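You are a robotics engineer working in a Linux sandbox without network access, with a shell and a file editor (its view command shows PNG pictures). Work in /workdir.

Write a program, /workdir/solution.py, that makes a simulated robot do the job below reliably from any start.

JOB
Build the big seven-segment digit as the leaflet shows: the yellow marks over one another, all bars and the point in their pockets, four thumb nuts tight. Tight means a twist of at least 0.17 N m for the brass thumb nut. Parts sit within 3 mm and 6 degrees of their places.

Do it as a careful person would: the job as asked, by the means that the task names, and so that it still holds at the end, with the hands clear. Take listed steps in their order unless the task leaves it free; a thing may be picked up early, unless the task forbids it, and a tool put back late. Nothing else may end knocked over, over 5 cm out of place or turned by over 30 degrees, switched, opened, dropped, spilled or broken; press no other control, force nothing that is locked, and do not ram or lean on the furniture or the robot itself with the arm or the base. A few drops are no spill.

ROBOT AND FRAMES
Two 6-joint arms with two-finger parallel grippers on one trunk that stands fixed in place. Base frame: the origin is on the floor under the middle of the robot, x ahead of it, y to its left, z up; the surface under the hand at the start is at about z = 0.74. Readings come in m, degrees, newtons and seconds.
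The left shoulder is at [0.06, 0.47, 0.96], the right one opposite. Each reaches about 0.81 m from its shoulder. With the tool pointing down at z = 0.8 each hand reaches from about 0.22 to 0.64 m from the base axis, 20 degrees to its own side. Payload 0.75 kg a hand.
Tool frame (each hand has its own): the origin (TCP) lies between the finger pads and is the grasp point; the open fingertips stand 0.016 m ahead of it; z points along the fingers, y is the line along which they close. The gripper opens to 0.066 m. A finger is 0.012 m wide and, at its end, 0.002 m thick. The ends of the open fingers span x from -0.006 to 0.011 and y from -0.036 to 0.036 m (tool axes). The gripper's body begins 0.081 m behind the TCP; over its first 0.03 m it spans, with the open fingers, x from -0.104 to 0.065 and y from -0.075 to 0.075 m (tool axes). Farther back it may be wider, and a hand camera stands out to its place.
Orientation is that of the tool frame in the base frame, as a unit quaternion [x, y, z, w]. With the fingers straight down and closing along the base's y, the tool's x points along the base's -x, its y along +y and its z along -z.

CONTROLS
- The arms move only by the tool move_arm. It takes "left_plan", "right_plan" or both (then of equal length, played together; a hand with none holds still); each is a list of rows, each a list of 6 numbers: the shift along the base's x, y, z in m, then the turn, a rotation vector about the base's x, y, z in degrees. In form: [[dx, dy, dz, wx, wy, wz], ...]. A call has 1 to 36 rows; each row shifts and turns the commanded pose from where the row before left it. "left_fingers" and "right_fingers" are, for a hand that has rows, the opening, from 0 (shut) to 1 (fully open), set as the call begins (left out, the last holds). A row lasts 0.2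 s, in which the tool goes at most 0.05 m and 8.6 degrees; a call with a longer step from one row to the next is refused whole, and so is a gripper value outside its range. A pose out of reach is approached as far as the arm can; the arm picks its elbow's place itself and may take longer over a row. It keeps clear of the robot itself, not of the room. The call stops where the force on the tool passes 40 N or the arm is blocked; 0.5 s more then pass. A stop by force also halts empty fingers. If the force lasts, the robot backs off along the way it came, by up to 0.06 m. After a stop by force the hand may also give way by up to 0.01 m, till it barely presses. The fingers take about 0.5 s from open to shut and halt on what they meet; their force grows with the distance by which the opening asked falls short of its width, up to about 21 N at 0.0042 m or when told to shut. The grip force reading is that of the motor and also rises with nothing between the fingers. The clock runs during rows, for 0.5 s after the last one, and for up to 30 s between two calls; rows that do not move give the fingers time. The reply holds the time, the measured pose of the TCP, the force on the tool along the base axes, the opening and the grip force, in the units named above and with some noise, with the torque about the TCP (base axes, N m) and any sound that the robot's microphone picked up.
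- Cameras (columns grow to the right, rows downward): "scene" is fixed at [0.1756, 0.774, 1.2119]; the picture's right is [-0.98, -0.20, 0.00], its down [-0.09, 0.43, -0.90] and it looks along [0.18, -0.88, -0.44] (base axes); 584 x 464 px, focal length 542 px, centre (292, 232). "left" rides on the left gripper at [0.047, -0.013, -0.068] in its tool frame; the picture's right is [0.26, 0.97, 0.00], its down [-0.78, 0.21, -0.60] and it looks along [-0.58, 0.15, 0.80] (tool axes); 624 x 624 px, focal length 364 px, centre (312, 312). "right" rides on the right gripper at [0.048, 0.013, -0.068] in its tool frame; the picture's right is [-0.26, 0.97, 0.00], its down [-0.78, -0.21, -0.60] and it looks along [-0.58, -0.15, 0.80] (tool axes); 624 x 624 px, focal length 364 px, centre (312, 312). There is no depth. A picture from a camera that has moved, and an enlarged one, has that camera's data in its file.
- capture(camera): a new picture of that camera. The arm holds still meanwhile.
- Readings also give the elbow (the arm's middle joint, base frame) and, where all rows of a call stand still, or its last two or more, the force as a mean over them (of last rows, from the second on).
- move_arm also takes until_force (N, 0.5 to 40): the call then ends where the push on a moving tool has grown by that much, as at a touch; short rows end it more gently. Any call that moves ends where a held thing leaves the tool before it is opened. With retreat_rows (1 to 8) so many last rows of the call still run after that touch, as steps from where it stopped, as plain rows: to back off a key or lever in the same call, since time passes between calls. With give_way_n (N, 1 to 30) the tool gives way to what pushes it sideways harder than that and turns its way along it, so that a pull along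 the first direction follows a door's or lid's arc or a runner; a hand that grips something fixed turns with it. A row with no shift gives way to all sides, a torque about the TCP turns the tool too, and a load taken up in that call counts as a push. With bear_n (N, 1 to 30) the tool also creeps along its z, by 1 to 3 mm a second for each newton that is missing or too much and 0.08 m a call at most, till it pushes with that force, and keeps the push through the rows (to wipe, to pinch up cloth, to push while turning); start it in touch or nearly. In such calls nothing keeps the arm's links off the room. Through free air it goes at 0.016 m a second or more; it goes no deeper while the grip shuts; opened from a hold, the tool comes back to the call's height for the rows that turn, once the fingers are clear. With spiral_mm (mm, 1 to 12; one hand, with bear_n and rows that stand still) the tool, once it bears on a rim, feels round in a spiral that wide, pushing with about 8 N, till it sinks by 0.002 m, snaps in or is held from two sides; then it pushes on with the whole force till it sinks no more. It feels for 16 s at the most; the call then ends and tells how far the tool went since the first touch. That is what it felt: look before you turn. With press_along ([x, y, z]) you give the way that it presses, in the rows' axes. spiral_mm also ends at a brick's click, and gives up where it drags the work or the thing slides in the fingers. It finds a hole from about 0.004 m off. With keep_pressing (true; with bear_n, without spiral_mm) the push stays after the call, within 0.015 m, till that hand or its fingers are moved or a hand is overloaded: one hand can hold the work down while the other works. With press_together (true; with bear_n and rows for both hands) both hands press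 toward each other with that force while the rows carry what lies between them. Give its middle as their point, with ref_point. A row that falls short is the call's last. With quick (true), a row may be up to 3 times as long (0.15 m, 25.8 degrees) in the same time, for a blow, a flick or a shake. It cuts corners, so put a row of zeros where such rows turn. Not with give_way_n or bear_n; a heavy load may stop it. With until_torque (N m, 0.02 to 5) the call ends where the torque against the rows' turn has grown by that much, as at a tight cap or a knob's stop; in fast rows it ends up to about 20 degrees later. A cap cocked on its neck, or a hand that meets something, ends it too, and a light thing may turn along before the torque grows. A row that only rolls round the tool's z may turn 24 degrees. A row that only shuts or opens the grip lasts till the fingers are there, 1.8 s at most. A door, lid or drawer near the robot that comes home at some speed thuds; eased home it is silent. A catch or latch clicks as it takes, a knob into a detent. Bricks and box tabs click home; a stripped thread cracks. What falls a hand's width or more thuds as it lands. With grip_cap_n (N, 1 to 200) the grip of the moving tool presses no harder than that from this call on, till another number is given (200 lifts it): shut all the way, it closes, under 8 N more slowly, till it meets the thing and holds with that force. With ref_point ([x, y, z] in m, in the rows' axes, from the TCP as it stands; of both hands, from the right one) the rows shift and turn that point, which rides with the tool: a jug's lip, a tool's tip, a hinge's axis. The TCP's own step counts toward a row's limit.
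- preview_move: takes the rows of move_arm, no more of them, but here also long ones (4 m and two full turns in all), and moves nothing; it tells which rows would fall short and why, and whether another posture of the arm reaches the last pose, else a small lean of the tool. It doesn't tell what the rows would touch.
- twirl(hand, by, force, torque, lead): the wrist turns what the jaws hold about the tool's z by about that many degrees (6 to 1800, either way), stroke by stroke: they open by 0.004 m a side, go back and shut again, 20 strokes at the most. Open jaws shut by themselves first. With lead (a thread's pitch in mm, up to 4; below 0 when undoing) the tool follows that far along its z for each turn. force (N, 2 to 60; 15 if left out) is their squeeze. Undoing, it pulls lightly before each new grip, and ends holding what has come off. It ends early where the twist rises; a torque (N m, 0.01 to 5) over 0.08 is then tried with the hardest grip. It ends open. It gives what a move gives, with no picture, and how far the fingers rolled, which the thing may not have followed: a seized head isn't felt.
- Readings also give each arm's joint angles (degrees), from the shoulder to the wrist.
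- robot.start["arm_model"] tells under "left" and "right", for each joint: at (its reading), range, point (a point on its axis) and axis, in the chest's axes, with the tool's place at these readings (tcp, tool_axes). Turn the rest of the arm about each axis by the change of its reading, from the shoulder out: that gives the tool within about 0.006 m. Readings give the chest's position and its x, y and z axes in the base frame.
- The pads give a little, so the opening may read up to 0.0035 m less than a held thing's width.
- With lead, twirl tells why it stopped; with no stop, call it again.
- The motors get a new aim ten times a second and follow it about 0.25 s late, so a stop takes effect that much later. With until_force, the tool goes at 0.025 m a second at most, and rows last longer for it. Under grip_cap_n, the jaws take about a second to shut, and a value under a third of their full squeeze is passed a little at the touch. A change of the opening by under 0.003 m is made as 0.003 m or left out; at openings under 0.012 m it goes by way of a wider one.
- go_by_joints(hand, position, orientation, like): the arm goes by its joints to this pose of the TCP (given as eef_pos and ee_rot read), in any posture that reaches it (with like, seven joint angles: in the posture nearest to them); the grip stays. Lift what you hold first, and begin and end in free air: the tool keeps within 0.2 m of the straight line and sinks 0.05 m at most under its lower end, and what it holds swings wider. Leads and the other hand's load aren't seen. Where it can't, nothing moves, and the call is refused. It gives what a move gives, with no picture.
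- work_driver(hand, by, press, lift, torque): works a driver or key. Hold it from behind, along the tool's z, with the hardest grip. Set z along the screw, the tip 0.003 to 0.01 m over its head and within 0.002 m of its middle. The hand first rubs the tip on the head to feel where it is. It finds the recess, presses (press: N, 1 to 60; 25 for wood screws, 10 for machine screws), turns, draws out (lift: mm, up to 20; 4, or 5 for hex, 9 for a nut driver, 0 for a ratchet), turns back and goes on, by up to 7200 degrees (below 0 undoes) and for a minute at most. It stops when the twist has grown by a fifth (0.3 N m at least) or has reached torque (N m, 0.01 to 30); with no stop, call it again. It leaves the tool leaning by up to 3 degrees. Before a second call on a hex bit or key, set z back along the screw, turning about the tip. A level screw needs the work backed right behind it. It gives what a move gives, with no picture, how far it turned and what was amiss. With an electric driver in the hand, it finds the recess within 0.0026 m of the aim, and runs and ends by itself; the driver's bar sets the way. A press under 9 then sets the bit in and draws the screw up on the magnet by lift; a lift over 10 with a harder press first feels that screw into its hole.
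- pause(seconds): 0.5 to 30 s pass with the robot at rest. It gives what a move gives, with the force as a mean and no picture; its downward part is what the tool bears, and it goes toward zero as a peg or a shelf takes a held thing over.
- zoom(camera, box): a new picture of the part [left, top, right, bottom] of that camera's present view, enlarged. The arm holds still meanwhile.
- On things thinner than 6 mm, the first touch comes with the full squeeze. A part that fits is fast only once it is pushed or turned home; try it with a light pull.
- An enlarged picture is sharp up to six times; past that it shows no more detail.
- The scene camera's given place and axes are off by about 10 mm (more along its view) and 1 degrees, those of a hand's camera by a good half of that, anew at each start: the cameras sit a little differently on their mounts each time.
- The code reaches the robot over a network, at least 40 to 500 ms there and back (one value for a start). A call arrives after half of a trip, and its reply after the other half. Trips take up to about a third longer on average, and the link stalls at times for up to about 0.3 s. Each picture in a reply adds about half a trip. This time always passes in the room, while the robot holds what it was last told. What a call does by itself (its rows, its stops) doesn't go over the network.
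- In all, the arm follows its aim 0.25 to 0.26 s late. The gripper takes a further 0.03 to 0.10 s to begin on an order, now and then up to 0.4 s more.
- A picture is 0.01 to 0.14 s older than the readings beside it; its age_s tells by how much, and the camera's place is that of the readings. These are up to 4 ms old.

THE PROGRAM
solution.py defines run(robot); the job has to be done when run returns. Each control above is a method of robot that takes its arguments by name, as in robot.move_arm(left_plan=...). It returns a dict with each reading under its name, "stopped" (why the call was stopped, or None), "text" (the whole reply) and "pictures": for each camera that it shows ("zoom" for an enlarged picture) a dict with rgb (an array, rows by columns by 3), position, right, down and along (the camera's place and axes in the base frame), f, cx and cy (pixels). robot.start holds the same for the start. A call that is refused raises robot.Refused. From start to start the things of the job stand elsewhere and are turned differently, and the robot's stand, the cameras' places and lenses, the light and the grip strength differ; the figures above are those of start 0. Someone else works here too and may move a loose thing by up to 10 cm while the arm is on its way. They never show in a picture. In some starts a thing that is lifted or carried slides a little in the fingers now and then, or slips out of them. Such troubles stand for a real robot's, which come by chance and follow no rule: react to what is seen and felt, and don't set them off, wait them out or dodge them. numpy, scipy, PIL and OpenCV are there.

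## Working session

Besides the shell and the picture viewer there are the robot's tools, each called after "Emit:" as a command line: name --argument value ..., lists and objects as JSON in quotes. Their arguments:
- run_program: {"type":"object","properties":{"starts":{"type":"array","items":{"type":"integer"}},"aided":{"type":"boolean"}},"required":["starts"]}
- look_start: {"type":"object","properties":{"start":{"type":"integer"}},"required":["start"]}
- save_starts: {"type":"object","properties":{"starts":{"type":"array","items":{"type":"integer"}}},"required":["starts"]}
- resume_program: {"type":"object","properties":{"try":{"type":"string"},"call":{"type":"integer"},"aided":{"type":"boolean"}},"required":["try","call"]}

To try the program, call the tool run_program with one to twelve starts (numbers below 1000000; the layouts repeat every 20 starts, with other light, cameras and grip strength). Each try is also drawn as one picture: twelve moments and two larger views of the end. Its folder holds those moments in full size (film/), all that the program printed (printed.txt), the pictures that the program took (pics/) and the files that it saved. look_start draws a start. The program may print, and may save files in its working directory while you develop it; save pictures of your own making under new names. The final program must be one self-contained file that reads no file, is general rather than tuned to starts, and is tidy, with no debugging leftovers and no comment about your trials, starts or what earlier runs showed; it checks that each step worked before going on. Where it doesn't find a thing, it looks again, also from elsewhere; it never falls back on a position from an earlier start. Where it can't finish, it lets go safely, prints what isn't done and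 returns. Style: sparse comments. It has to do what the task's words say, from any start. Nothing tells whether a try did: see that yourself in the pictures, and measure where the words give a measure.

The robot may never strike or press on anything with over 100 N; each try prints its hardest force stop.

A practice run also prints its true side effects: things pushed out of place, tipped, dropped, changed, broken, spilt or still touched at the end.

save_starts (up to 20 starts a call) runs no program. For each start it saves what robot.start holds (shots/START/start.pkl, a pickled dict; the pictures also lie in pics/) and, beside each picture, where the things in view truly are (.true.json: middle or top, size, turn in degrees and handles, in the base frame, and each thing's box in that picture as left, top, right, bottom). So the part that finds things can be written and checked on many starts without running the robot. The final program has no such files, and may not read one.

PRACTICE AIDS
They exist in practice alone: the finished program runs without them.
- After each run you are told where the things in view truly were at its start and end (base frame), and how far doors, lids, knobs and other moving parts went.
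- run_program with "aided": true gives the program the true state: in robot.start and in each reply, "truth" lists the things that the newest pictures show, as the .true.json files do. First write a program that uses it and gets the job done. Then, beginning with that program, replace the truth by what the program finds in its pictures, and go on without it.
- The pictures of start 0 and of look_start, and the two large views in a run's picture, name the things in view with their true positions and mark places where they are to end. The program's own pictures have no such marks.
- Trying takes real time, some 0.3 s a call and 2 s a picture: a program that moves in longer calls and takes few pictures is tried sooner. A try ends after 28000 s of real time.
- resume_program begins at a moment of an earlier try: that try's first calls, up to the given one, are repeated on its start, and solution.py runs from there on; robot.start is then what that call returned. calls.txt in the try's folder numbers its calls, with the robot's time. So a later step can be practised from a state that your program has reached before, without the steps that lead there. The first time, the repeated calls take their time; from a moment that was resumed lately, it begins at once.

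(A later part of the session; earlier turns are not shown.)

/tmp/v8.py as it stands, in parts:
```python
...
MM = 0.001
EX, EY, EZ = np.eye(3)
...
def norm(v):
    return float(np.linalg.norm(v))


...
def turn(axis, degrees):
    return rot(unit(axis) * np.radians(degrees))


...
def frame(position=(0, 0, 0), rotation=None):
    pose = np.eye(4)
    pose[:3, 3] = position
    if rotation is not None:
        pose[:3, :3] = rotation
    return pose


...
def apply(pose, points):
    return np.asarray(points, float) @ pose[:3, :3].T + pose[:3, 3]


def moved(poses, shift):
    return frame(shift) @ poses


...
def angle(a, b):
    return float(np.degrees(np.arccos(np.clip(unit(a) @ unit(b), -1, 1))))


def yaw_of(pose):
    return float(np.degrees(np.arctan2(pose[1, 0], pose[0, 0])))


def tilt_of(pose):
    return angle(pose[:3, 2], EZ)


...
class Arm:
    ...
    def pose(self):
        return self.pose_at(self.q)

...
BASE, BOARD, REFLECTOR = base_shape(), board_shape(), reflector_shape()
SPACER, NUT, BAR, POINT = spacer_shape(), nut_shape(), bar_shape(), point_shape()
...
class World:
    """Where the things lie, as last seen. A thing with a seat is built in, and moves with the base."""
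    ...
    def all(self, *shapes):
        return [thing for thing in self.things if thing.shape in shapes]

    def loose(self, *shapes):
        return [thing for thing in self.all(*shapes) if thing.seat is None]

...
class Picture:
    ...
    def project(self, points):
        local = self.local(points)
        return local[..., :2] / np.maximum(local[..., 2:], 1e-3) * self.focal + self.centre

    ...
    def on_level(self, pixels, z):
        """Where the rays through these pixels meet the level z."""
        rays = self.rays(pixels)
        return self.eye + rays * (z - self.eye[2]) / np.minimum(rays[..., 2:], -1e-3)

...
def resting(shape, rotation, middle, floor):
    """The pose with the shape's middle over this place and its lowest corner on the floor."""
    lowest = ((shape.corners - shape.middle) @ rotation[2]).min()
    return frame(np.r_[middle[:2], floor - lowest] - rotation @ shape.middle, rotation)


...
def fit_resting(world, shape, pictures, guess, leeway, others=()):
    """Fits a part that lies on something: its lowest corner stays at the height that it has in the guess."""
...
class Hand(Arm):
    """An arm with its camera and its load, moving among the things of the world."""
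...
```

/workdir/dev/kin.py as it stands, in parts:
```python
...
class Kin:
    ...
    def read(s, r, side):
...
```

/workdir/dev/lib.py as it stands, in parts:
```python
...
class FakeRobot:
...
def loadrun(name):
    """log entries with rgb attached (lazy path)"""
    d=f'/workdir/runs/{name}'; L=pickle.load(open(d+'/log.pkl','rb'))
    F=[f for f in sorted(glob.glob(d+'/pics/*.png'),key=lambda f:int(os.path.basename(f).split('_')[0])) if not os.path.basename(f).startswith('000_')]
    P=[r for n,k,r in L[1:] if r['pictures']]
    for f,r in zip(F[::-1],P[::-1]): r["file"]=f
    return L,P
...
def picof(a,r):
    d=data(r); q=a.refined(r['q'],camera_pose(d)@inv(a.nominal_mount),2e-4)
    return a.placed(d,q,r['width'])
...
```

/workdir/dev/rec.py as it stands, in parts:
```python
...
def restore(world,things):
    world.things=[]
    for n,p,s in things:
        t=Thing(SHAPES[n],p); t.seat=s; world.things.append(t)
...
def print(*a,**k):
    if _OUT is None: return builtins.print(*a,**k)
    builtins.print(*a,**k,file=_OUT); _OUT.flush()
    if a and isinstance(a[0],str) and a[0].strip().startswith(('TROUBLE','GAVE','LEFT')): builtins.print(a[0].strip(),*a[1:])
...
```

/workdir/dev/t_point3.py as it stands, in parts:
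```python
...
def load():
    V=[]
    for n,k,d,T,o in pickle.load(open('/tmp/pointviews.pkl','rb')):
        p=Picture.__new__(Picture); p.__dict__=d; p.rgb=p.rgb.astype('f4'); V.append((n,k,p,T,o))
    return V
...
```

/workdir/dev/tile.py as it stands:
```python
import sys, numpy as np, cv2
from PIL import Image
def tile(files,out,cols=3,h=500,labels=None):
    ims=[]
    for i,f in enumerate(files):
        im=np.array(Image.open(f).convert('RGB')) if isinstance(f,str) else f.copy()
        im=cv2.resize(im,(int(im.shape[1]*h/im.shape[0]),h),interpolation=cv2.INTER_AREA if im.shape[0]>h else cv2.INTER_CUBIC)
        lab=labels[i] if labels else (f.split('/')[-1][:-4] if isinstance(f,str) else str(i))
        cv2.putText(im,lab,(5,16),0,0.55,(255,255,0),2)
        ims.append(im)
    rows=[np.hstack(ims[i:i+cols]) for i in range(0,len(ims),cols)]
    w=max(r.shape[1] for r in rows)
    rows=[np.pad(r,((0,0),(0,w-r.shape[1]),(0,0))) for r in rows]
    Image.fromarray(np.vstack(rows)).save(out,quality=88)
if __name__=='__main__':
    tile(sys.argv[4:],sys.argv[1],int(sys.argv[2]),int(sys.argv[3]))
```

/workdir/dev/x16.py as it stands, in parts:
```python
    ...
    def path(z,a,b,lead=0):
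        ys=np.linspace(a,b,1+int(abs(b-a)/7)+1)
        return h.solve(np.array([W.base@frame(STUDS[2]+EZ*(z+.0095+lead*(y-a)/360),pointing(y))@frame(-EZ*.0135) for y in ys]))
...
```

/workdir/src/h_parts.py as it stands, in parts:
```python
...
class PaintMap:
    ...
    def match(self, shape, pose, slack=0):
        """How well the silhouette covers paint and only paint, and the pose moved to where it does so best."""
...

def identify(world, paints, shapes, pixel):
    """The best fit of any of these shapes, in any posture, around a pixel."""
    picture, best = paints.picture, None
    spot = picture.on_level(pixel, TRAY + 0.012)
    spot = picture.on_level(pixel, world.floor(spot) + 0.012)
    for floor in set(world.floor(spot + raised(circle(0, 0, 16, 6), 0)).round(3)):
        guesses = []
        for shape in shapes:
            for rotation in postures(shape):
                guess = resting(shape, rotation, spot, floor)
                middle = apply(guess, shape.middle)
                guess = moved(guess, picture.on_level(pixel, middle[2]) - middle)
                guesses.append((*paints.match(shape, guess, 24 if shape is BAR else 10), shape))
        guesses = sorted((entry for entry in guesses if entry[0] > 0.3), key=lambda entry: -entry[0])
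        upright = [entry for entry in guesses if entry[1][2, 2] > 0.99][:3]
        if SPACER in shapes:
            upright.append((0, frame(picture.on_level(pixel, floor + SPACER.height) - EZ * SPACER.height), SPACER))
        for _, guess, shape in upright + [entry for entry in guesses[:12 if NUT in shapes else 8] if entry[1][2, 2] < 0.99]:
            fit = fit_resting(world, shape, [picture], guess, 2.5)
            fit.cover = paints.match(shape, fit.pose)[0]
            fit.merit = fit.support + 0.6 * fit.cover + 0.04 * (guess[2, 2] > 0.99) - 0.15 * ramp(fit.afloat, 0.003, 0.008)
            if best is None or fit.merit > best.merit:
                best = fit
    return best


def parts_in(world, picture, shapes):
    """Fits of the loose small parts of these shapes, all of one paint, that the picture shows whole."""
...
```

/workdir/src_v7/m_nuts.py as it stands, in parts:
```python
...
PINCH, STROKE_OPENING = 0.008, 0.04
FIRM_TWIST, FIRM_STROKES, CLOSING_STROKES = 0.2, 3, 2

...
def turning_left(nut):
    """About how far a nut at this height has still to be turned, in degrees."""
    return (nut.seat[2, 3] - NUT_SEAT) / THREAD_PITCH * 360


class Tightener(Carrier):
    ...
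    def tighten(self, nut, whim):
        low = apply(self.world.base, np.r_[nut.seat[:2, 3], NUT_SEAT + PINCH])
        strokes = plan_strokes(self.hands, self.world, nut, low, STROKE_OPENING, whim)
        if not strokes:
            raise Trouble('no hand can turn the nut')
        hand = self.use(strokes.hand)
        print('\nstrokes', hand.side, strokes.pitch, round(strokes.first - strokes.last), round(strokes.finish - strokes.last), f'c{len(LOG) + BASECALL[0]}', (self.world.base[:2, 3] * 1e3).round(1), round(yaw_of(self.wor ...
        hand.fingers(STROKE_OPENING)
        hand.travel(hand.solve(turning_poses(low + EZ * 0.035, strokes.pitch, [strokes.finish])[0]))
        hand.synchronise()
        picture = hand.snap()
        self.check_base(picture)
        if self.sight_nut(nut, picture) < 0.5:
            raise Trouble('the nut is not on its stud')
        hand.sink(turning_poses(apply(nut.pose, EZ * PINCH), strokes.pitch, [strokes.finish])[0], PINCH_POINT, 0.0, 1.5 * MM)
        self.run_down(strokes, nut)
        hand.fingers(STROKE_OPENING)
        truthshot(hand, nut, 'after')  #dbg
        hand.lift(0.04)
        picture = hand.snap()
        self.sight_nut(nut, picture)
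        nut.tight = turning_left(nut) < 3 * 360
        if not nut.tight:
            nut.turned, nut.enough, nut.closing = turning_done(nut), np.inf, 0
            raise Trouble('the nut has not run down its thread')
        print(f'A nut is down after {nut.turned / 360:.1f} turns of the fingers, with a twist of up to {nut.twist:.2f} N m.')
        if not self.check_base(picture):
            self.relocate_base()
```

```bash
cd /workdir; cat src/f_vision.py; cat src/j_plan.py; cat dev/t_v8.py
```

```text
def ramp(value, start, end):
    return np.clip((value - start) / (end - start), 0, 1)


def tint(rgb):
    """How much red there is over green, and how much green over blue."""
    logs = np.log(rgb + np.float32(8))
    return logs[..., 0] - logs[..., 1], logs[..., 1] - logs[..., 2]


def likeness(rgb, paint):
    """How much colours look like a paint rather than like the wooden tray, from 0 to 1."""
    (warm, dry), light = tint(rgb), rgb.mean(-1)
    if paint == GOLD:
        golden = np.maximum(ramp(dry - 1.6 * warm, 0.17, 0.37), ramp(dry, 0.68, 0.92))
        glare = ramp(rgb[..., :2].min(-1), 240, 250)
        return np.maximum(glare, golden * ramp(warm, -0.2, -0.05) * ramp(warm - 0.25 * dry, 0.5, 0.35))
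    if paint == RED:
        return ramp(warm - 0.55 * dry, 0.08, 0.35)
    if paint == GREEN:
        return ramp(warm, 0, -0.2)
    if paint == PALE:
        return ramp(np.hypot(1.5 * (warm - 0.03), dry - 0.06), 0.36, 0.2) * ramp(light, 55, 85)
    if paint == DARK:
        return ramp(np.hypot(warm, dry - 0.05), 0.45, 0.25) * ramp(light, 130, 90)
    return np.ones_like(light)


def hidden(eye, points, solids, margin=0.0):
    """Which points lie behind any of these convex solids, seen from the eye."""
    result = np.zeros(len(points), bool)
    rays = points - eye
    reach = 1 - 0.6 * MM / np.linalg.norm(rays, axis=1)
    for planes in solids:
        slope = rays @ planes[:, :3].T
        share = (margin - planes[:, :3] @ eye - planes[:, 3]) / np.where(slope == 0, 1e-12, slope)
        enter = np.where(slope < 0, share, 0).max(1)
        leave = np.where(slope >= 0, share, 1).min(1)
        result |= (enter < leave) & (enter < reach)
    return result


class Picture:
    """A hand camera's picture with the camera's true pose and whatever stands in front of the scene."""

    def __init__(self, data, gains, pose, blockers):
        self.rgb = np.where(data['rgb'] > 250, 255, np.clip((data['rgb'] + 8.0) * gains - 8, 0, 255)).astype(np.float32)
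        self.size = np.array(self.rgb.shape[1::-1])
        self.focal, self.centre = data['f'], np.array([data['cx'], data['cy']]) - 0.5
        self.pose, self.blockers = pose, list(blockers)

    @property
    def eye(self):
        return self.pose[:3, 3]

    def local(self, points):
        return (points - self.eye) @ self.pose[:3, :3]

    def project(self, points):
        local = self.local(points)
        return local[..., :2] / np.maximum(local[..., 2:], 1e-3) * self.focal + self.centre

    def rays(self, pixels):
        flat = (np.asarray(pixels, float) - self.centre) / self.focal
        return np.concatenate([flat, np.ones_like(flat[..., :1])], -1) @ self.pose[:3, :3].T

    def on_level(self, pixels, z):
        """Where the rays through these pixels meet the level z."""
        rays = self.rays(pixels)
        return self.eye + rays * (z - self.eye[2]) / np.minimum(rays[..., 2:], -1e-3)

    def shows(self, points, also=(), margin=0.7 * MM):
        pixels = self.project(points)
        inside = (pixels > 3).all(1) & (pixels < self.size - 4).all(1)
        inside[inside] = ~hidden(self.eye, points[inside], [*self.blockers, *also], margin)
        return inside

    def sample(self, pixels):
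        pixels = pixels.astype(np.float32)
        return cv2.remap(self.rgb, pixels[..., 0], pixels[..., 1], cv2.INTER_LINEAR, borderMode=cv2.BORDER_REPLICATE)

    def colours_at(self, points):
        points = points[self.shows(points)]
        return self.sample(self.project(points)[None])[0] if len(points) else np.zeros((0, 3))

    def finger_colour(self):
        grid = np.mgrid[:self.size[0]:6, :self.size[1]:6].reshape(2, -1).T
        x, y = grid[hidden(self.eye, self.eye + 0.2 * self.rays(grid), self.blockers, -2 * MM)].T
        colours = self.rgb[y, x]
        return colours[colours.mean(1) <= np.percentile(colours.mean(1), 70)].mean(0)


def visible_edges(shape, pose, picture, others=()):
    """The model's edge points that the picture can show, and which of them lie on an outline."""
    eye = apply(inv(pose), picture.eye)
    toward = unit(eye - shape.points)
    a, b = (shape.face_a * toward).sum(1), (shape.face_b * toward).sum(1)
    outline = (a * b < 0) | (shape.kinds == 2)
    chosen = np.flatnonzero(np.where(shape.kinds == 0, outline, np.maximum(a, b) > 0.1))
    chosen = chosen[picture.shows(apply(pose, shape.points[chosen]), others)]
    chosen = chosen[~hidden(eye, shape.points[chosen], shape.solids, -0.15 * MM)]
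    return chosen, outline[chosen]


def find_edges(shape, pose, picture, chosen, outline, reach):
    """Looks across each edge for its image: the offsets in pixels, their quality and how the pose moves them."""
    points = apply(pose, shape.points[chosen])
    pixels, local = picture.project(points), picture.local(points)
    along = unit(picture.project(points + 1e-4 * shape.tangents[chosen] @ pose[:3, :3].T) - pixels)
    across = np.c_[along[:, 1], -along[:, 0]]
    inward = picture.project(points + 1e-4 * shape.inward[chosen] @ pose[:3, :3].T) - pixels
    across *= np.where((inward * across).sum(1) > 0, -1, 1)[:, None]
    scale = picture.focal / local[:, 2]
    width = max(reach * np.median(scale), 1.2)
    stride = max(0.5, width / 8)
    offsets = np.arange(-round(2.5 * width / stride) - 7, round(2.5 * width / stride) + 8) * stride
    line = pixels[:, None] + across[:, None] * offsets[:, None]
    colours = sum(picture.sample(line + along[:, None] * shift) for shift in (-1.5, 0, 1.5)) / 3
    colours = cv2.GaussianBlur(colours, (7, 1), 1.2)
    slope = np.linalg.norm(np.gradient(colours, axis=1), axis=2)
    inner, outer = np.roll(colours, 4, 1), np.roll(colours, -4, 1)
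    quality = ramp(np.linalg.norm(inner - outer, axis=2) / (colours.mean(2) + 40), 0.04, 0.25)
    for paint in set(shape.paints[chosen]) - {ANY}:
        rows = shape.paints[chosen] == paint
        within, without = likeness(inner[rows], paint), likeness(outer[rows], paint)
        match = np.where(outline[rows, None], within * (1 - 0.7 * without), np.maximum(within, without))
        quality[rows] *= 0.08 + 0.92 * ramp(match, 0.05, 0.7)
    quality *= (slope > np.roll(slope, 1, 1)) & (slope >= np.roll(slope, -1, 1))
    quality[:, :4] = quality[:, -4:] = 0
    rows, best = np.arange(len(chosen)), (quality * np.exp(-0.5 * (offsets / width) ** 2)).argmax(1).clip(1, None)
    before, peak, after = (slope[rows, best + k] for k in (-1, 0, 1))
    found = offsets[best] + stride * np.clip((before - after) / np.minimum(2 * (before + after) - 4 * peak, -1e-6), -1, 1)
    push = np.c_[across, -(across * local[:, :2]).sum(1) / local[:, 2]] * scale[:, None] @ picture.pose[:3, :3].T
    noise = np.hypot(0.3, 0.1 * MM * scale)
    jacobian = np.c_[push, np.cross(points - pose[:3, 3], push), outline]
    return np.c_[found / noise, quality[rows, best], np.maximum(0.35 * width / noise, 1.5), jacobian / noise[:, None]]


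class Fit:
    """A model's pose as fitted to pictures; support is the share of its edges that were found there.

    Bright paint may bleed over its outline, by about `glow` pixels.
    """

    def __init__(self, shape, pictures, guess, spread, reaches, others=(), axes=np.eye(3), start=None, glow=0.001):
        self.shape, self.pose = shape, guess if start is None else start
        self.support, self.matches, self.knowledge = 0.0, 0.0, np.zeros((7, 7))
        scaled = block_diag(axes.T, axes.T, 1) / np.r_[np.array(spread) * np.repeat([MM, np.pi / 180], 3), glow][:, None]
        prior = scaled.T @ scaled
        for reach in reaches:
            seen = [(picture, *visible_edges(shape, self.pose, picture, others)) for picture in pictures]
            found = [find_edges(shape, self.pose, *view, reach * MM) for view in seen if len(view[1]) > 3]
            if not found:
                self.support, self.matches = 0.0, 0.0
                break
            table = np.concatenate(found)
            (offset, quality, tolerance), jacobian = table[:, :3].T, table[:, 3:]
            step, pull = np.zeros(7), prior @ np.r_[gap(guess, self.pose), 0]
            for _ in range(6):
                weight = quality / (1 + ((offset - jacobian @ step) / tolerance) ** 2)
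                weight *= min(1, 25 * len(found) / (weight.sum() + 1e-9)) / (tolerance / 1.5)
                self.knowledge = jacobian.T @ (jacobian * weight[:, None])
                step = np.linalg.solve(self.knowledge + prior, jacobian.T @ (weight * offset) + pull)
            self.pose = nudged(self.pose, step[:6])
            self.glow = step[6]  #dbg
            self.matches = (np.sqrt(quality) * (np.abs(offset - jacobian @ step) < 3)).sum()
            self.support = self.matches / len(table)


HOVER = 0.05
PINCH_POINT = EZ * 9 * MM
AROUND = range(0, 360, 30)
# Per shape: the point between the pads, the headings along which they close, the width, and a surcharge.
GRIPS = {
    SPACER: [((0, 0, 10), AROUND, 15, 0)],
    NUT: [((0, 0, 9.5), AROUND, 24.1, 0)],
    POINT: [((0, 0, 16.5), AROUND, 14, 0), ((0, 0, 9), AROUND, 14, 5), ((0, 0, 2), AROUND, 10, 8)],
    BAR: [((0, 0, 16.5), (90, 270), 14, 0), ((9, 0, 16.5), (90, 270), 14, 1), ((-9, 0, 16.5), (90, 270), 14, 1),
          ((0, 0, 16), (0, 180), 52, 5)],
    BOARD: [((CHIP_X, 0, 9), (0, 180), 14, 0), ((CHIP_X, 0, 9), (90, 270), 26, 5)],
    REFLECTOR: [((0, 0, 5.5), (0, 180), 22, 0)],
}


@functools.lru_cache(None)
def grasps(shape, cramped=False):
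    """All tool poses on a shape, in its frame, with their widths and surcharges; a cramped place needs a finer choice."""
    pitches = np.arange(-180, 180, 1.5 if cramped else 7.5)
    rows = [(frame(np.array(point) * MM, pointing(heading - 90, pitch)) @ frame(EZ * 2.5 * MM - FINGERTIP), width * MM, extra)
            for point, headings, width, extra in GRIPS[shape] for heading in headings for pitch in pitches]
    return tuple(np.array(column) for column in zip(*rows))


def strain(hand, poses, rise=HOVER):
    """How awkward these tool poses are for a hand; infinite where it cannot come down to them."""
    cost = np.full(poses.shape[:-2], np.inf)
    steep = poses[..., 2, 2] < -0.59
    q, above = hand.solve(poses[steep]), hand.solve(moved(poses[steep], EZ * rise))
    edge = np.degrees(np.minimum(np.minimum(q, above) - LOWEST, HIGHEST - np.maximum(q, above)))
    tilt = np.degrees(np.arccos(np.clip(-poses[steep][:, 2, 2], -1, 1)))
    total = (tilt / 32) ** 2 + (np.clip(1 - edge / (10, 10, 26, 20, 12, 15), 0, 1) ** 2).sum(1) * 3
    cost[steep] = np.where(edge.min(1) > 3, total, np.inf)
    return cost


class Plan:
    def __init__(self, cost, hand, grasp, width, goal):
        self.cost, self.hand, self.grasp, self.width, self.goal, self.final = cost, hand, grasp, width, goal, False


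class Crowding:
    """Tells how hemmed in the hand is at a pose, opened from a width; infinite where it would touch something."""

    def __init__(self, world, thing, carried):
        self.gauge = functools.lru_cache(None)(lambda opening: world.gauge(Outline(opening), thing if carried else None))
        self.others, self.blocked, self.known = Body(world.solids(thing)), world.blocked, {}

    def measure(self, pose, opening):
        above, tips = moved(pose, EZ * 2.5 * MM), np.concatenate([hull[:4] for hull in finger_hulls(opening)[:2]])
        room = self.gauge(opening)(above) if self.others.distance(apply(above, tips)) > 0.5 * MM else 0
        failed = sum(norm(gap(pose, other) * np.repeat([1, 0.02], 3)) < 0.008 for other in self.blocked)
        return ramp(room, 5 * MM, 2.5 * MM) + 20 * ramp(room, 2.5 * MM, 0) + 12 * failed if room > 0.5 * MM else np.inf

    def __call__(self, pose, width):
        key = (pose.round(4) + 0.0).tobytes(), width
            self.known[key] = self.measure(pose, min(width + 0.011, FULL_OPENING))


def plan_carry(hands, world, thing, goals, surcharges, rise, whim):
    """The easiest way for one hand to take a thing to one of the goals without touching anything else, or None.

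    A whim above zero shuffles the options, so that a way that has failed is not tried over and over.
    """
    poses, widths, extras = grasps(thing.shape, thing.cramped)
    holders = [hand for hand in hands if hand.held is thing]
    if holders:
        hands, poses, widths, extras = holders, inv(holders[0].grip)[None], [holders[0].width + MM], 0
    chance, options = np.random.default_rng(whim), []
    surcharges = surcharges + min(whim, 4) * chance.random(len(goals))
    for number, hand in enumerate(hands):
        pick = (np.zeros(1) if holders else strain(hand, thing.pose @ poses)) + extras + min(whim, 4) * chance.random(len(poses))
        usable = np.flatnonzero(np.isfinite(pick))
        total = pick[usable] + strain(hand, goals[:, None] @ poses[usable], rise) + surcharges[:, None]
        goal, grasp = np.nonzero(np.isfinite(total))
        options.append(np.c_[total[goal, grasp], np.full(len(goal), number), usable[grasp], goal])
    options = np.concatenate(options)
    at_start, at_goal, best = Crowding(world, thing, False), Crowding(world, thing, True), None
    for cost, *indices in options[np.argsort(options[:, 0])[:30000]]:
        if (best and cost >= best.cost) or len(at_start.known) + len(at_goal.known) > 900:
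            break
        number, grasp, goal = map(int, indices)
        cost += 0 if holders else at_start(thing.pose @ poses[grasp], widths[grasp])
        cost += at_goal(goals[goal] @ poses[grasp], widths[grasp]) if np.isfinite(cost) else 0
        if cost < (best.cost if best else np.inf):
            best = Plan(cost, hands[number], poses[grasp], widths[grasp], goals[goal])
    return best


def effort(hands, world, thing, starts, goals, surcharges, rise):
    """For each start, the least strain of carrying a thing on to a goal; a bar's first two goals are in its pocket."""
    poses, widths, extras = grasps(thing.shape)
    least, tools, crowding = np.full(len(starts), np.inf), goals[:, None] @ poses, Crowding(world, thing, True)
    for hand in hands:
        costs = strain(hand, tools, rise) + surcharges[:, None]
        for goal, grasp in np.argwhere(np.isfinite(costs[:2])) if thing.shape is BAR else ():
            costs[goal, grasp] += crowding(tools[goal, grasp], widths[grasp])
        place = costs.min(0) + extras
        usable = np.isfinite(place)
        if usable.any():
            least = np.minimum(least, (strain(hand, starts[:, None] @ poses[usable]) + place[usable]).min(1))
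    return least


def turned(pose, yaws):
    return np.array([pose @ frame(rotation=turn(EZ, yaw)) for yaw in yaws])


def variants(shape, pose):
    """The poses in which a shape looks the same as in this one."""
    if shape in PLATES:
        return pose[None]
    poses = turned(pose, (0, 180) if shape is BAR else range(0, 360, 15))
    return np.r_[poses, poses @ frame(EZ * shape.height, turn(EY, 180))] if shape is SPACER else poses


def plate_places(world, plate):
    """Where a plate can be put down: around its place in the kit, with a surcharge for going off it."""
    side, cloud = 1 if plate.shape is BOARD else -1, world.cloud(plate)
    places, surcharges = [], []
    for x, y, yaw in itertools.product((0, -13, -26, 13), (0, -13, -24), (0, -7, 7)):
        place = world.base @ frame(np.array([x, (155 + y) * side, 8 * (side > 0)]) * MM, turn(EZ, yaw))
        hindrance = (np.abs(apply(inv(place), cloud))[:, :2] < PLATE_HALF + 4 * MM).all(1).any()
        places += list(turned(place, (0, 180)))
        surcharges += [math.hypot(x, y, 2 * yaw) / 25 + 80 * hindrance] * 2
    return np.array(places), np.array(surcharges)


def free_spots(world, thing):
    """Level, free spots on the tray or on a plate that lies firmly, and their surcharges."""
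    grid = [(x, y) for x in (-108, -40, 0, 40, 108) for y in (*range(92, 360, 40), *range(-92, -300, -40))]
    spots = [(spot, 0) for spot in apply(world.base, raised(np.array(grid), 0))]
    for plate in world.all(BASE, BOARD):
        if tilt_of(plate.pose) < 1.5 and (plate.seat is None or world.topmost.shape is BASE):
            tops = apply(plate.pose, raised(np.array([(28, 0), (0, 42), (0, -42), (-50, 42), (-50, -42)]), plate.shape.top / MM))
            spots += [(spot, 0.5 if plate.shape is BOARD else 4) for spot in tops]
    others = np.r_[world.cloud(thing), apply(world.base, RAILS)]
    footprint = raised(circle(0, 0, thing.shape.radius / MM + 3, 12), 0)
    return [(spot, extra + 6 * world.failures_near(spot, 0.03) + norm(spot - thing.middle)) for spot, extra in spots
            if np.abs(world.floor(spot + footprint) - spot[2]).max() < 2 * MM
            and np.linalg.norm((others[others[:, 2] > spot[2] + 0.003] - spot)[:, :2], axis=1).min() > thing.shape.radius + 0.01]


def part_places(world, thing, grip):
    """Where a small part can be put down: upright and, if need be, on its side and on its head."""
    shape, spots = thing.shape, free_spots(world, thing)
    tilt = tilt_of(thing.pose) if grip is None else angle(grip[:3, 2], -EZ)
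    level = np.cross(thing.pose[2, :3], EZ) if grip is None else grip[1, :3]
    roll = 0 if shape is BAR else max(AROUND, key=lambda yaw: level @ turn(EZ, yaw)[:, 0])
    stages = [[np.eye(3), turn(EX, 180)] if shape is SPACER else [np.eye(3)],
              [turn(EX, side) @ turn(EZ, -roll) for side in (90, -90)], [turn(EX, 180)]]
    for rotations in stages[:1 + (tilt > 25) + (tilt > 120 and shape is not SPACER)] if spots else ():
        places = [resting(shape, turn(EZ, yaw) @ rotation, spot, spot[2])
                  for spot, _ in spots for rotation in rotations for yaw in AROUND]
        yield np.array(places), np.repeat([extra for _, extra in spots], len(places) // len(spots))


def plan_relay(hands, world, thing, goal, rise, whim):
    """A way to a place where the thing can be gripped anew, and from which its goal is easier to reach."""
    goals, grip = variants(thing.shape, goal), next((hand.grip for hand in hands if hand.held is thing), None)
    places, costs, extras, worth = np.zeros((0, 4, 4)), [], [], np.zeros(len(goals))
    for stage, surcharges in [plate_places(world, thing)] if thing.shape in PLATES else part_places(world, thing, grip):
        aims = goals, worth
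        onward = 2.5 + surcharges + np.minimum(effort(hands, world, thing, stage, *aims, rise), 100)
        best = np.argsort(onward)[:96]
        goals, worth = np.r_[goals, stage[best]], np.r_[worth, onward[best] + min(whim, 4)]
        places, costs, extras = np.r_[places, stage], np.r_[costs, onward], np.r_[extras, 2.5 + surcharges]
    checked = []
    while len(places) and len(checked) < 10:
        plan = plan_carry(hands, world, thing, places, costs, HOVER, whim)
        if not plan:
            break
        there, later = Thing(thing.shape, plan.goal), World()
        later.things = [there] + [other for other in world.things if other is not thing]
        onward = plan_carry(hands, later, there, *aims, rise, 0)
        unlike = np.abs(places - plan.goal)
        chosen = unlike.sum((1, 2)).argmin()
        hitch = max(extras[chosen] + (onward.cost if onward else 90) - costs[chosen], 0)
        plan.cost += hitch
        checked.append(plan)
        if hitch < 1:
            break
        turned_alike = unlike[:, :3, :3].max((1, 2)) < (0.1 if thing.shape in PLATES else 0.6)
        costs[turned_alike & (unlike[:, :3, 3].max(1) < 0.008)] += hitch
    return min(checked, key=lambda plan: plan.cost, default=None)


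def plan_next(hands, world, thing, goal, rise, whim):
    """The next leg of a thing's way to its goal, or None; `final` tells whether it ends there."""
    goals = variants(thing.shape, goal)
    direct = plan_carry(hands, world, thing, goals, np.zeros(len(goals)), rise, whim)
    if direct:
        direct.final = True
    relay = None if direct and direct.cost < 3.5 else plan_relay(hands, world, thing, goal, rise, whim)
    if relay:
        relay.cost += 3 * max(world.set_downs - 1, 0)
    return min((plan for plan in (direct, relay) if plan and plan.cost < 80), key=lambda plan: plan.cost, default=None)


def turning_poses(centre, pitch, yaws):
    """Tool poses that pinch a point and swing around the vertical through it."""
    return np.array([frame(centre, pointing(yaw, pitch)) @ frame(-PINCH_POINT) for yaw in yaws])


class Strokes:
    """A hand's clockwise sweep around a nut, from the first to the last heading; short strokes end around the finish."""

    def __init__(self, hand, pitch, first, last, finish):
        self.hand, self.pitch, self.first, self.last, self.finish = hand, pitch, first, last, finish
        self.play = np.array([PLAY, PLAY])
        lowest = max(min(finish - 15, first - 60), last)
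        self.endings = np.linspace(lowest, min(lowest + 30, first - 30), 3)

    def next(self, free, firm, shifts):
        """The first and last heading of a stroke, with so many degrees to go that are sure to be free."""
        if free > 60:
            end, span = self.last, free
        elif firm or free < -150 or abs(self.pitch) > 25:
            end, span = self.endings[shifts % 3], 30
        else:
            end, span = self.finish, 60
        return end + (min(span, self.first - end) + 0.1) // 15 * 15, end


def plan_strokes(hands, world, nut, centre, opening, whim):
    room, chance, best = world.gauge(Outline(opening), nut), np.random.default_rng(whim), (np.inf, None)
    for hand, pitch in itertools.product(hands, np.arange(-52.5, 53, 7.5)):
        x, y, _ = centre - hand.shoulder
        outward, sweep = math.degrees(math.atan2(y, x)), 150 if pitch == 0 else 60
        yaws = outward + np.arange(sweep, -sweep - 1, -7.5)
        poses = turning_poses(centre, pitch, yaws)
        strains = strain(hand, poses, 0.035)
        free = [np.isfinite(cost) and room(pose) > 2 * MM for cost, pose in zip(strains, poses)]
        for usable, run in itertools.groupby(range(len(yaws)), free.__getitem__):
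            run = list(run)
            if usable and len(run) > 4:
                finish = min(yaws[run[4:]], key=lambda yaw: abs(yaw - outward + 7))
                cost = 60 / (len(run) - 1) + strains[run].mean() + abs(finish - outward) / 15 + min(whim, 3) * chance.random()
                if cost < best[0]:
                    best = cost, Strokes(hand, pitch, yaws[run[0]], yaws[run[-1]], finish)
    return best[1]
# old vs new: nut recognition on logged pictures, and plans
import glob,pickle,sys,os,subprocess
ver=sys.argv[1]
src=open('/workdir/dev/lib.py').read().replace("/workdir/src/*.py",f"/workdir/{ver}/*.py"); exec(src)
out={}
for d in sorted(glob.glob('/workdir/runs/037_*')+glob.glob('/workdir/runs/033_*')):
    if not os.path.exists(d+'/step5.ck'): continue
    name=os.path.basename(d); L,P=loadrun(name); ck=pickle.load(open(d+'/step5.ck','rb')); rb=FakeRobot(L[0][2]); W=World()
    A={s:Hand(rb,s,W) for s in('left','right')}
    for h,c in zip(A.values(),ck['hands']): h.offset,h.mount,h.shift,h.gains=c['offset'],c['mount'],c['shift'],c.get('gains',np.ones(3))
    job=Builder.__new__(Builder); job.world=W; job.hands=list(A.values()); job.setbacks=0; k=0
    for i,r in enumerate(P):
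        if 'things' not in r or r.get('held') or len(r['things'])<3: continue
        restore(W,r['things']); pp=list(r['pictures'].values())[0]
        first=r['side']=='left' and k<3 and 'zoom' not in r['pictures']; k+=first
        near=[t for t in W.loose(NUT) if tilt_of(t.pose)>15]
        if not first and not('zoom' in r['pictures'] and near and np.hypot(*(near[0].middle-pp['position'])[:2])<.1): continue
        p=picof(A[r['side']],r)
        out[name,i]=[(np.round(apply(f.pose,NUT.middle)*1e3,1),round(tilt_of(f.pose)),round(float(f.support),2)) for f in parts_in(W,p,(NUT,))]
    restore(W,ck['things'])
    for j,pl in enumerate(STEPS[5][1][:2]):
        for n,t in enumerate(W.loose(NUT)[:3]):
            q=job.plan(t,pl); out[name,'plan',j,n]=q and (q.hand.side,q.final,round(q.cost,1))
pickle.dump(out,open(f'/tmp/{ver}.pkl','wb'))
```

```bash
cd /workdir/dev; grep -l 'tilt 180' ../runs/0[3-4]*/out.txt; grep -h -A6 '^nut \[.*tilt 180' ../runs/0[3-4]*/out.txt | cut -c1-200
cat > t_flip0.py <<'E'
# collects close-ups of loose, flat nuts with the world as it was
from lib import *
out=[]
for d in sorted(glob.glob('/workdir/runs/03[379]_*')+glob.glob('/workdir/runs/040_*')+['/workdir/runs/049_start800']):
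    name=os.path.basename(d); f=d+'/step5.ck' if '049' not in name else 's800.ck'
    if not os.path.exists(f): continue
    L,P=loadrun(name); ck=pickle.load(open(f,'rb'))
    start=L[0][2] if '049' not in name else pickle.load(open('/workdir/shots/800/start.pkl','rb'))
    W=World(); A={s:Hand(FakeRobot(start),s,W) for s in('left','right')}
    for h,c in zip(A.values(),ck['hands']): h.offset,h.mount,h.shift,h.gains=c['offset'],c['mount'],c['shift'],c.get('gains',np.ones(3))
    for r in P:
        if 'things' not in r or r.get('held') or 'zoom' not in r['pictures'] or 'file' not in r: continue
        restore(W,r['things']); loose=W.loose(NUT)
        if not loose or not W.all(REFLECTOR) or W.all(REFLECTOR)[0].seat is None: continue
        if sum(t.seat is not None for t in W.all(BAR))<7: continue
        p=picof(A[r['side']],r)
        t=min(loose,key=lambda t:norm(p.project(t.middle)-p.size/2))
        if norm(p.project(t.middle)-p.size/2)<.2*p.size[0] and abs(t.pose[2,2])>.97:
            p.rgb=p.rgb.astype('f2'); p.data=None
            out.append((name,os.path.basename(r['file']),p,r['things'],t.pose))
pickle.dump(out,open('/tmp/flip.pkl','wb')); print(len(out))
E
time python3 t_flip0.py; nproc
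```

```text
../runs/039_start615/out.txt
nut [-92.0, -48.0] c1303 left relay 11.0 tilt 180 45,45 pick s0.78 [-0.2 0.3 0.4 0.1 -0.1 -0.1] err [0.5 -0.7 1.3 -0.1 0.1 0.1] w22.2/33
  grip s0.72 n75 [0.2 -0.1 1.3 -0.8 0.2 2.0] in [-0.3 -0.1 -1.2 -0.3 0.6 -0.8]  grip s0.74 n76 [0.2 -0.0 -0.2 -1.2 -0.3 1.1] off [-0.7 -0.1 -1.3 0.7 1.9 -0.9] 
nut [-92.0, -48.0] c1333 left final 4.2 tilt 90 38,52 pick s0.84 [0.5 -0.3 -0.3 0.4 -0.2 -0.3] err [-0.5 0.9 -0.7 0.6 -0.1 0.2] w22.2/33
  grip s0.85 n71 [-1.4 -0.2 -1.2 0.7 0.2 -0.2] base s0.93 n92 [-0.5 -0.3 -0.3 -0.0 -0.2 -0.1] |in [-0.6 0.2 -0.9 0.1 -0.4 -0.4]  grip s0.88 n73 [0.2 -0.1 -0.0 0.8 0.6 -0.3] off [-0.8 0.2 -1.0 0.2 0.2 
strokes right 0.0 300 142 c1367 [493.6 -81.8] 0.7
base s0.95 n127 [0.0 0.6 0.5 0.1 0.2 -0.0] nut s0.94 [ 0.5 -0.5  0.9] z61.9 
TRUE before [-92, -48] [(86.0, 0.817)] [-89.0] 0 0.0
449
2
real	0m42.838s
user	0m34.119s
sys	0m6.008s
```

```bash
cd /workdir; sed -n 1,125p src/c_shapes.py
```

```text
GOLD, RED, GREEN, PALE, DARK, ANY = range(6)


def box(x0, x1, y0, y1):
    return np.array([(x0, y0), (x1, y0), (x1, y1), (x0, y1)], float)


def oblong(x, y, length, width):
    return box(x - length / 2, x + length / 2, y - width / 2, y + width / 2)


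def circle(x, y, radius, sides=32):
    turns = (np.arange(sides) + 0.5) * 2 * np.pi / sides
    return np.c_[x + radius * np.cos(turns), y + radius * np.sin(turns)]


def raised(outline, z):
    return np.c_[outline, np.full(len(outline), z)] * MM


def hull_planes(points):
    planes = ConvexHull(points).equations
    return planes[np.unique(planes.round(6), axis=0, return_index=True)[1]]


def moved_planes(pose, planes):
    normals = planes[:, :3] @ pose[:3, :3].T
    return np.c_[normals, planes[:, 3] - normals @ pose[:3, 3]]


class Shape:
    """A thing's model, given in millimetres: edges to look for, and convex solids that take up room."""

    def __init__(self, name, paint, step):
        self.name, self.paint, self.step = name, paint, step * MM
        self.solids, self.hulls, self.rows = [], [], []

    def edge(self, start, end, faces, inward, paint, kind):
        count = max(1, round(norm(end - start) / self.step))
        for share in (np.arange(count) + 0.5) / count:
            self.rows.append(np.r_[start + (end - start) * share, unit(end - start), *faces, inward, paint, kind])

    def sides(self, outline, z):
        ring = raised(outline, z)
        return [(a, b, unit(np.cross(b - a, EZ))) for a, b in zip(ring, np.roll(ring, -1, 0))]

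    def solid(self, points):
        self.hulls.append(points)
        self.solids.append(hull_planes(points))

    def prism(self, outline, low, high, paint=None, rims=(True, True), creases=False):
        """An upright block. Its edges count on the thing's outline, and the top rim everywhere."""
        paint = self.paint if paint is None else paint
        self.solid(np.r_[raised(outline, low), raised(outline, high)])
        for z, face, wanted in zip((low, high), (-EZ, EZ), rims):
            for a, b, out in self.sides(outline, z) if wanted else ():
                self.edge(a, b, (face, out), -face - out, paint, creases)
        sides = self.sides(outline, low)
        for (a, _, out), (_, _, before) in zip(sides, sides[-1:] + sides):
            self.edge(a, a + EZ * (high - low) * MM, (before, out), -before - out, paint, 0)

    def patch(self, outline, z, paint, face=EZ):
        """A painted area on a face, or with paint ANY the rim of a hole."""
        for a, b, out in self.sides(outline, z):
            self.edge(a, b, (face, face), -out, paint, 2)

    def finish(self, face=()):
        table = np.array(self.rows)
        self.points, self.tangents, self.face_a, self.face_b, self.inward = np.split(table[:, :15], 5, axis=1)
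        self.paints, self.kinds = table[:, 15:].T.astype(int)
        self.corners = np.concatenate(self.hulls)
        self.mark = self.points[self.paints == GOLD].mean(0) if GOLD in self.paints else None
        self.middle = (self.corners.min(0) + self.corners.max(0)) / 2
        self.height = self.corners[:, 2].max()
        self.radius = np.linalg.norm(self.corners - self.middle, axis=1).max()
        cloud = np.concatenate([self.points, *face])
        self.cloud = cloud[np.unique((cloud / self.step / 1.3).round(), axis=0, return_index=True)[1]]
        self.top = self.hulls[0][:, 2].max()
        return self


STUDS = np.array([(x, y, 0) for x in (92, -92) for y in (48, -48)]) * MM
CROSS_BARS = [(56, 0), (0, 0), (-56, 0)]
UPRIGHT_BARS = [(28, 28), (28, -28), (-28, 28), (-28, -28)]
POINT_PLACE = (-56, -48)
CHIP_X = -34


def plate_face(z, windows=False):
    grid = np.array(list(itertools.product(range(-100, 101, 8), range(-56, 57, 8))))
    return [raised(grid[~(windows & (np.abs(np.abs(grid) - (28, 0)) < 18).all(1))], z)]


def segments(length, width):
    return ([oblong(x, y, width, length) for x, y in CROSS_BARS]
            + [oblong(x, y, length, width) for x, y in UPRIGHT_BARS])


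def base_shape():
    shape = Shape('base', PALE, 4)
    shape.prism(oblong(0, 0, 215.2, 123), 2, 11.4, creases=True)
    shape.patch(box(-107, -87.9, -35.1, 35.1), 12.5, GOLD)
    for x, y, _ in STUDS / MM:
        shape.prism(circle(x, y, 2.9, 16), 12, 68, ANY, rims=(False, False))
    return shape.finish(plate_face(12))


def board_shape():
    shape = Shape('lamp board', GREEN, 4)
    shape.prism(oblong(0, 0, 211.8, 123.8), 1, 2.4)
    shape.prism(oblong(CHIP_X, 0, 14, 26), 2.4, 15, DARK)
    shape.patch(box(-103.2, -90.8, -30.2, 30.2), 2.8, GOLD)
    for outline in segments(38.5, 7.1):
        shape.patch(outline, 2.8, ANY)
    for x, y, _ in STUDS / MM:
        shape.patch(circle(x, y, 3.6, 8), 2.4, ANY)
    return shape.finish(plate_face(2.4))


def reflector_shape():
    shape = Shape('reflector', DARK, 4)
    shape.prism(oblong(0, 0, 211.8, 123.9), 0.5, 10)
    shape.patch(box(-103.2, -90.8, -30.2, 30.2), 10.4, GOLD)
```

```bash
cd /workdir/dev; cat > t_flip1.py <<'E'
from lib import *
D=pickle.load(open('/tmp/flip.pkl','rb')); res=[]
collar=np.flatnonzero((np.hypot(*NUT.points[:,:2].T)<7*MM)&(np.hypot(*NUT.points[:,:2].T)>6*MM)&(NUT.points[:,2]<.1*MM))
W=World()
def both(p,pose):
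    floor=apply(pose,NUT.corners)[:,2].min(); mid=apply(pose,NUT.middle); up=pose[2,2]>0; o=[]
    for flip in (0,1):
        R=turn(EZ,yaw_of(pose))@turn(EX,180*flip)
        here=p.on_level(p.project(np.r_[mid[:2],floor+(10 if up else 5)*MM]),floor+(5 if flip else 10)*MM)
        o.append(fit_resting(W,NUT,[p],resting(NUT,R,here,floor),2.5))
    return o
for name,f,p,things,pose in D:
    p.rgb=p.rgb.astype('f4'); restore(W,things); a,b=both(p,pose)
    obl=angle(p.eye-apply(pose,NUT.middle),EZ)
    res.append((name,f,round(obl),round(norm(p.eye-pose[:3,3])*1e3),round(tilt_of(pose)),round(float(a.support),2),round(float(a.matches)),round(float(b.support),2),round(float(b.matches))))
pickle.dump(res,open('/tmp/flipres.pkl','wb'))
for r in sorted(res,key=lambda r:r[5]-r[7])[:25]: print(*r)
d=np.array([r[5]-r[7] for r in res]); print(np.percentile(d,[1,5,25,50,75,95]))
print('by matches'); 
for r in sorted(res,key=lambda r:r[6]-r[8])[:12]: print(*r)
E
time python3 t_flip1.py
```

```text
039_start615 1372_zoom.png 11 143 180 0.72 68 0.82 91
039_start615 1375_zoom.png 12 121 180 0.7 66 0.78 87
049_start800 1533_zoom.png 10 150 0 0.76 69 0.82 88
033_start312 1022_zoom.png 10 158 0 0.09 8 0.11 12
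037_start513 797_zoom.png 6 158 0 0.07 6 0.09 10
049_start800 1530_zoom.png 8 157 0 0.81 73 0.83 90
037_start507 1002_zoom.png 5 156 0 0.12 11 0.12 13
039_start626 892_zoom.png 18 149 0 0.0 0 0.0 0
040_start603 655_zoom.png 6 157 0 0.0 0 0.0 0
040_start604 903_zoom.png 20 146 0 0.0 0 0.0 0
040_start626 2059_zoom.png 17 150 0 0.11 12 0.11 14
040_start626 2085_zoom.png 35 140 0 0.1 11 0.1 13
033_start312 1290_zoom.png 8 158 0 0.15 14 0.14 16
040_start626 1781_zoom.png 38 136 0 0.12 12 0.1 12
040_start626 2056_left.png 5 160 0 0.22 19 0.19 21
040_start626 1776_right.png 11 156 0 0.27 26 0.23 27
040_start626 2080_left.png 8 157 1 0.22 20 0.18 19
033_start310 1239_zoom.png 27 141 13 0.43 48 0.38 48
039_start619 943_zoom.png 13 167 0 0.85 87 0.63 73
040_start710 1386_zoom.png 15 140 12 0.7 69 0.47 56
039_start630 1272_zoom.png 15 146 13 0.72 73 0.48 58
040_start703 952_zoom.png 17 154 0 0.86 91 0.61 75
039_start618 625_zoom.png 5 156 0 0.72 55 0.46 44
037_start503 960_zoom.png 17 144 0 0.86 91 0.6 74
037_start506 714_zoom.png 44 131 0 0.93 103 0.67 85
[-0.02  0.26  0.32  0.38  0.42  0.46]
by matches
039_start615 1372_zoom.png 11 143 180 0.72 68 0.82 91
039_start615 1375_zoom.png 12 121 180 0.7 66 0.78 87
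049_start800 1533_zoom.png 10 150 0 0.76 69 0.82 88
049_start800 1530_zoom.png 8 157 0 0.81 73 0.83 90
033_start312 1022_zoom.png 10 158 0 0.09 8 0.11 12
037_start513 797_zoom.png 6 158 0 0.07 6 0.09 10
033_start312 1290_zoom.png 8 158 0 0.15 14 0.14 16
037_start507 1002_zoom.png 5 156 0 0.12 11 0.12 13
040_start626 2056_left.png 5 160 0 0.22 19 0.19 21
040_start626 2059_zoom.png 17 150 0 0.11 12 0.11 14
040_start626 2085_zoom.png 35 140 0 0.1 11 0.1 13
040_start626 1776_right.png 11 156 0 0.27 26 0.23 27
real	0m22.481s
user	0m20.531s
sys	0m1.838s
```

```bash
cd /workdir; python3 - <<'E'
import re
f='src/h_parts.py'; s=open(f).read()
old='''def identify(world, paints, shapes, pixel):'''
new='''def resting_at(shape, rotation, picture, pixel, floor):
    """The pose on the floor in which the shape's middle is seen at this pixel."""
    pose = resting(shape, rotation, np.zeros(3), floor)
    middle = apply(pose, shape.middle)
    return moved(pose, picture.on_level(pixel, middle[2]) - middle)


def either_way_up(world, paints, fit):
    """A nut on its head has much the outline of an upright one, but its collar shows as more edges."""
    picture, flipped = paints.picture, fit.pose @ frame(EZ * 20 * MM, turn(EX, 180))
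    pixel, floor = picture.project(apply(flipped, NUT.middle)), apply(fit.pose, NUT.corners)[:, 2].min()
    rival = fit_resting(world, NUT, [picture], resting_at(NUT, flipped[:3, :3], picture, pixel, floor), 2.5)
    rival.cover = paints.match(NUT, rival.pose)[0]
    return rival if rival.matches > fit.matches + 5 and rival.support > fit.support - 0.05 else fit


def identify(world, paints, shapes, pixel):'''
assert old in s; s=s.replace(old,new)
old='''                guess = resting(shape, rotation, spot, floor)
                middle = apply(guess, shape.middle)
                guess = moved(guess, picture.on_level(pixel, middle[2]) - middle)
'''
new='''                guess = resting_at(shape, rotation, picture, pixel, floor)
'''
assert old in s; s=s.replace(old,new)
old='''                best = fit
    return best
'''
new='''                best = fit
    return either_way_up(world, paints, best) if best and best.shape is NUT and tilt_of(best.pose) < 35 else best
'''
assert old in s; s=s.replace(old,new); open(f,'w').write(s)
f='src/m_nuts.py'; s=open(f).read()
s=s.replace("FIRM_TWIST, FIRM_STROKES, CLOSING_STROKES = 0.2, 3, 2","TIGHT_TWIST, FIRM_TWIST, FIRM_STROKES, CLOSING_STROKES = 0.17, 0.2, 3, 2")
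old="        nut.tight = turning_left(nut) < 3 * 360\n"; assert old in s
s=s.replace(old,"        nut.tight = abs(turning_left(nut)) < 3 * 360 and nut.twist >= TIGHT_TWIST\n")
s=s.replace("'the nut has not run down its thread'","'the nut has not come tight on its thread'")
open(f,'w').write(s)
E
cd dev; cat > t_flip2.py <<'E'
ver=__import__('sys').argv[1]
exec(open('/workdir/dev/lib.py').read().replace("/workdir/src/*.py",f"/workdir/{ver}/*.py"))
D=pickle.load(open('/tmp/flip.pkl','rb')); W=World(); out={}
for name,f,p,things,pose in D:
    p.rgb=p.rgb.astype('f4'); restore(W,things)
    F=[x for x in parts_in(W,p,(NUT,)) if norm(x.pose[:2,3]-pose[:2,3])<.015]
    out[name,f]=F and (round(tilt_of(F[0].pose)),(apply(F[0].pose,NUT.middle)*1e3).round(1).tolist())
pickle.dump(out,open(f'/tmp/flip_{ver}.pkl','wb'))
E
(time python3 t_flip2.py src) 2>&1 | grep -v '^$' & python3 t_flip2.py src_v7; wait
python3 - <<'E'
import pickle,numpy as np
a,b=[pickle.load(open(f'/tmp/flip_{v}.pkl','rb')) for v in('src_v7','src')]
print(len(a),'found',sum(map(bool,a.values())),sum(map(bool,b.values())))
for k in a:
    if bool(a[k])!=bool(b[k]) or (a[k] and (abs(a[k][0]-b[k][0])>2 or np.abs(np.subtract(a[k][1],b[k][1])).max()>.4 or b[k][0]>90)): print(k,a[k],b[k])
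E
```

```text
Still running in the background as job /tmp/bash_jobs.1000/e1eda94eeba5 (pid 16373).
```

```bash
ps aux | grep t_flip | grep -v grep; ls -la /tmp/flip*; free -m; cat /tmp/bash_jobs.1000/e1eda94eeba5/stdout /tmp/bash_jobs.1000/e1eda94eeba5/stderr
```

```text
-rw-r--r-- 1 agent agent 1052565036 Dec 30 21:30 /tmp/flip.pkl
-rw-r--r-- 1 agent agent      23258 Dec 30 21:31 /tmp/flipres.pkl
               total        used        free      shared  buff/cache   available
Mem:            3984        3895          88          13          49          88
Swap:              0           0           0
```

```bash
kill -- -$(cat /tmp/bash_jobs.1000/e1eda94eeba5/pid); sleep 2; ps aux | grep t_flip | grep -v grep; cd /workdir/dev; cat > t_flip2.py <<'E'
exec(open('/workdir/dev/lib.py').read())
D=pickle.load(open('/tmp/flip.pkl','rb')); W=World(); t0=time.time()
D=[d for i,d in enumerate(D) if i%3==0 or d[0] in('049_start800','039_start615') or 4<tilt_of(d[4])<170]
seen=[]; _e=either_way_up
def either_way_up(w,p,f):
    r=_e(w,p,f); seen.append((f,r)); return r
n=found=0
while D:
    name,f,p,things,pose=D.pop(); p.rgb=p.rgb.astype('f4'); restore(W,things); seen.clear()
    F=[x for x in parts_in(W,p,(NUT,)) if norm(x.pose[:2,3]-pose[:2,3])<.015]; n+=1; found+=bool(F)
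    for x in F:
        if tilt_of(x.pose)>60: print(name,f,'tilt',round(tilt_of(x.pose)),'support',round(float(x.support),2),'by rival' if any(r is x and a is not r for a,r in seen) else 'direct',flush=True)
print(n,'pictures',found,'found',round(time.time()-t0),'s')
E
OMP_NUM_THREADS=1 timeout 550 python3 t_flip2.py
```

```text
049_start800 1533_zoom.png tilt 180 support 0.81 direct
049_start800 1530_zoom.png tilt 180 support 0.84 by rival
039_start615 1375_zoom.png tilt 180 support 0.78 direct
039_start615 1372_zoom.png tilt 180 support 0.82 direct
162 pictures 158 found 69 s
```

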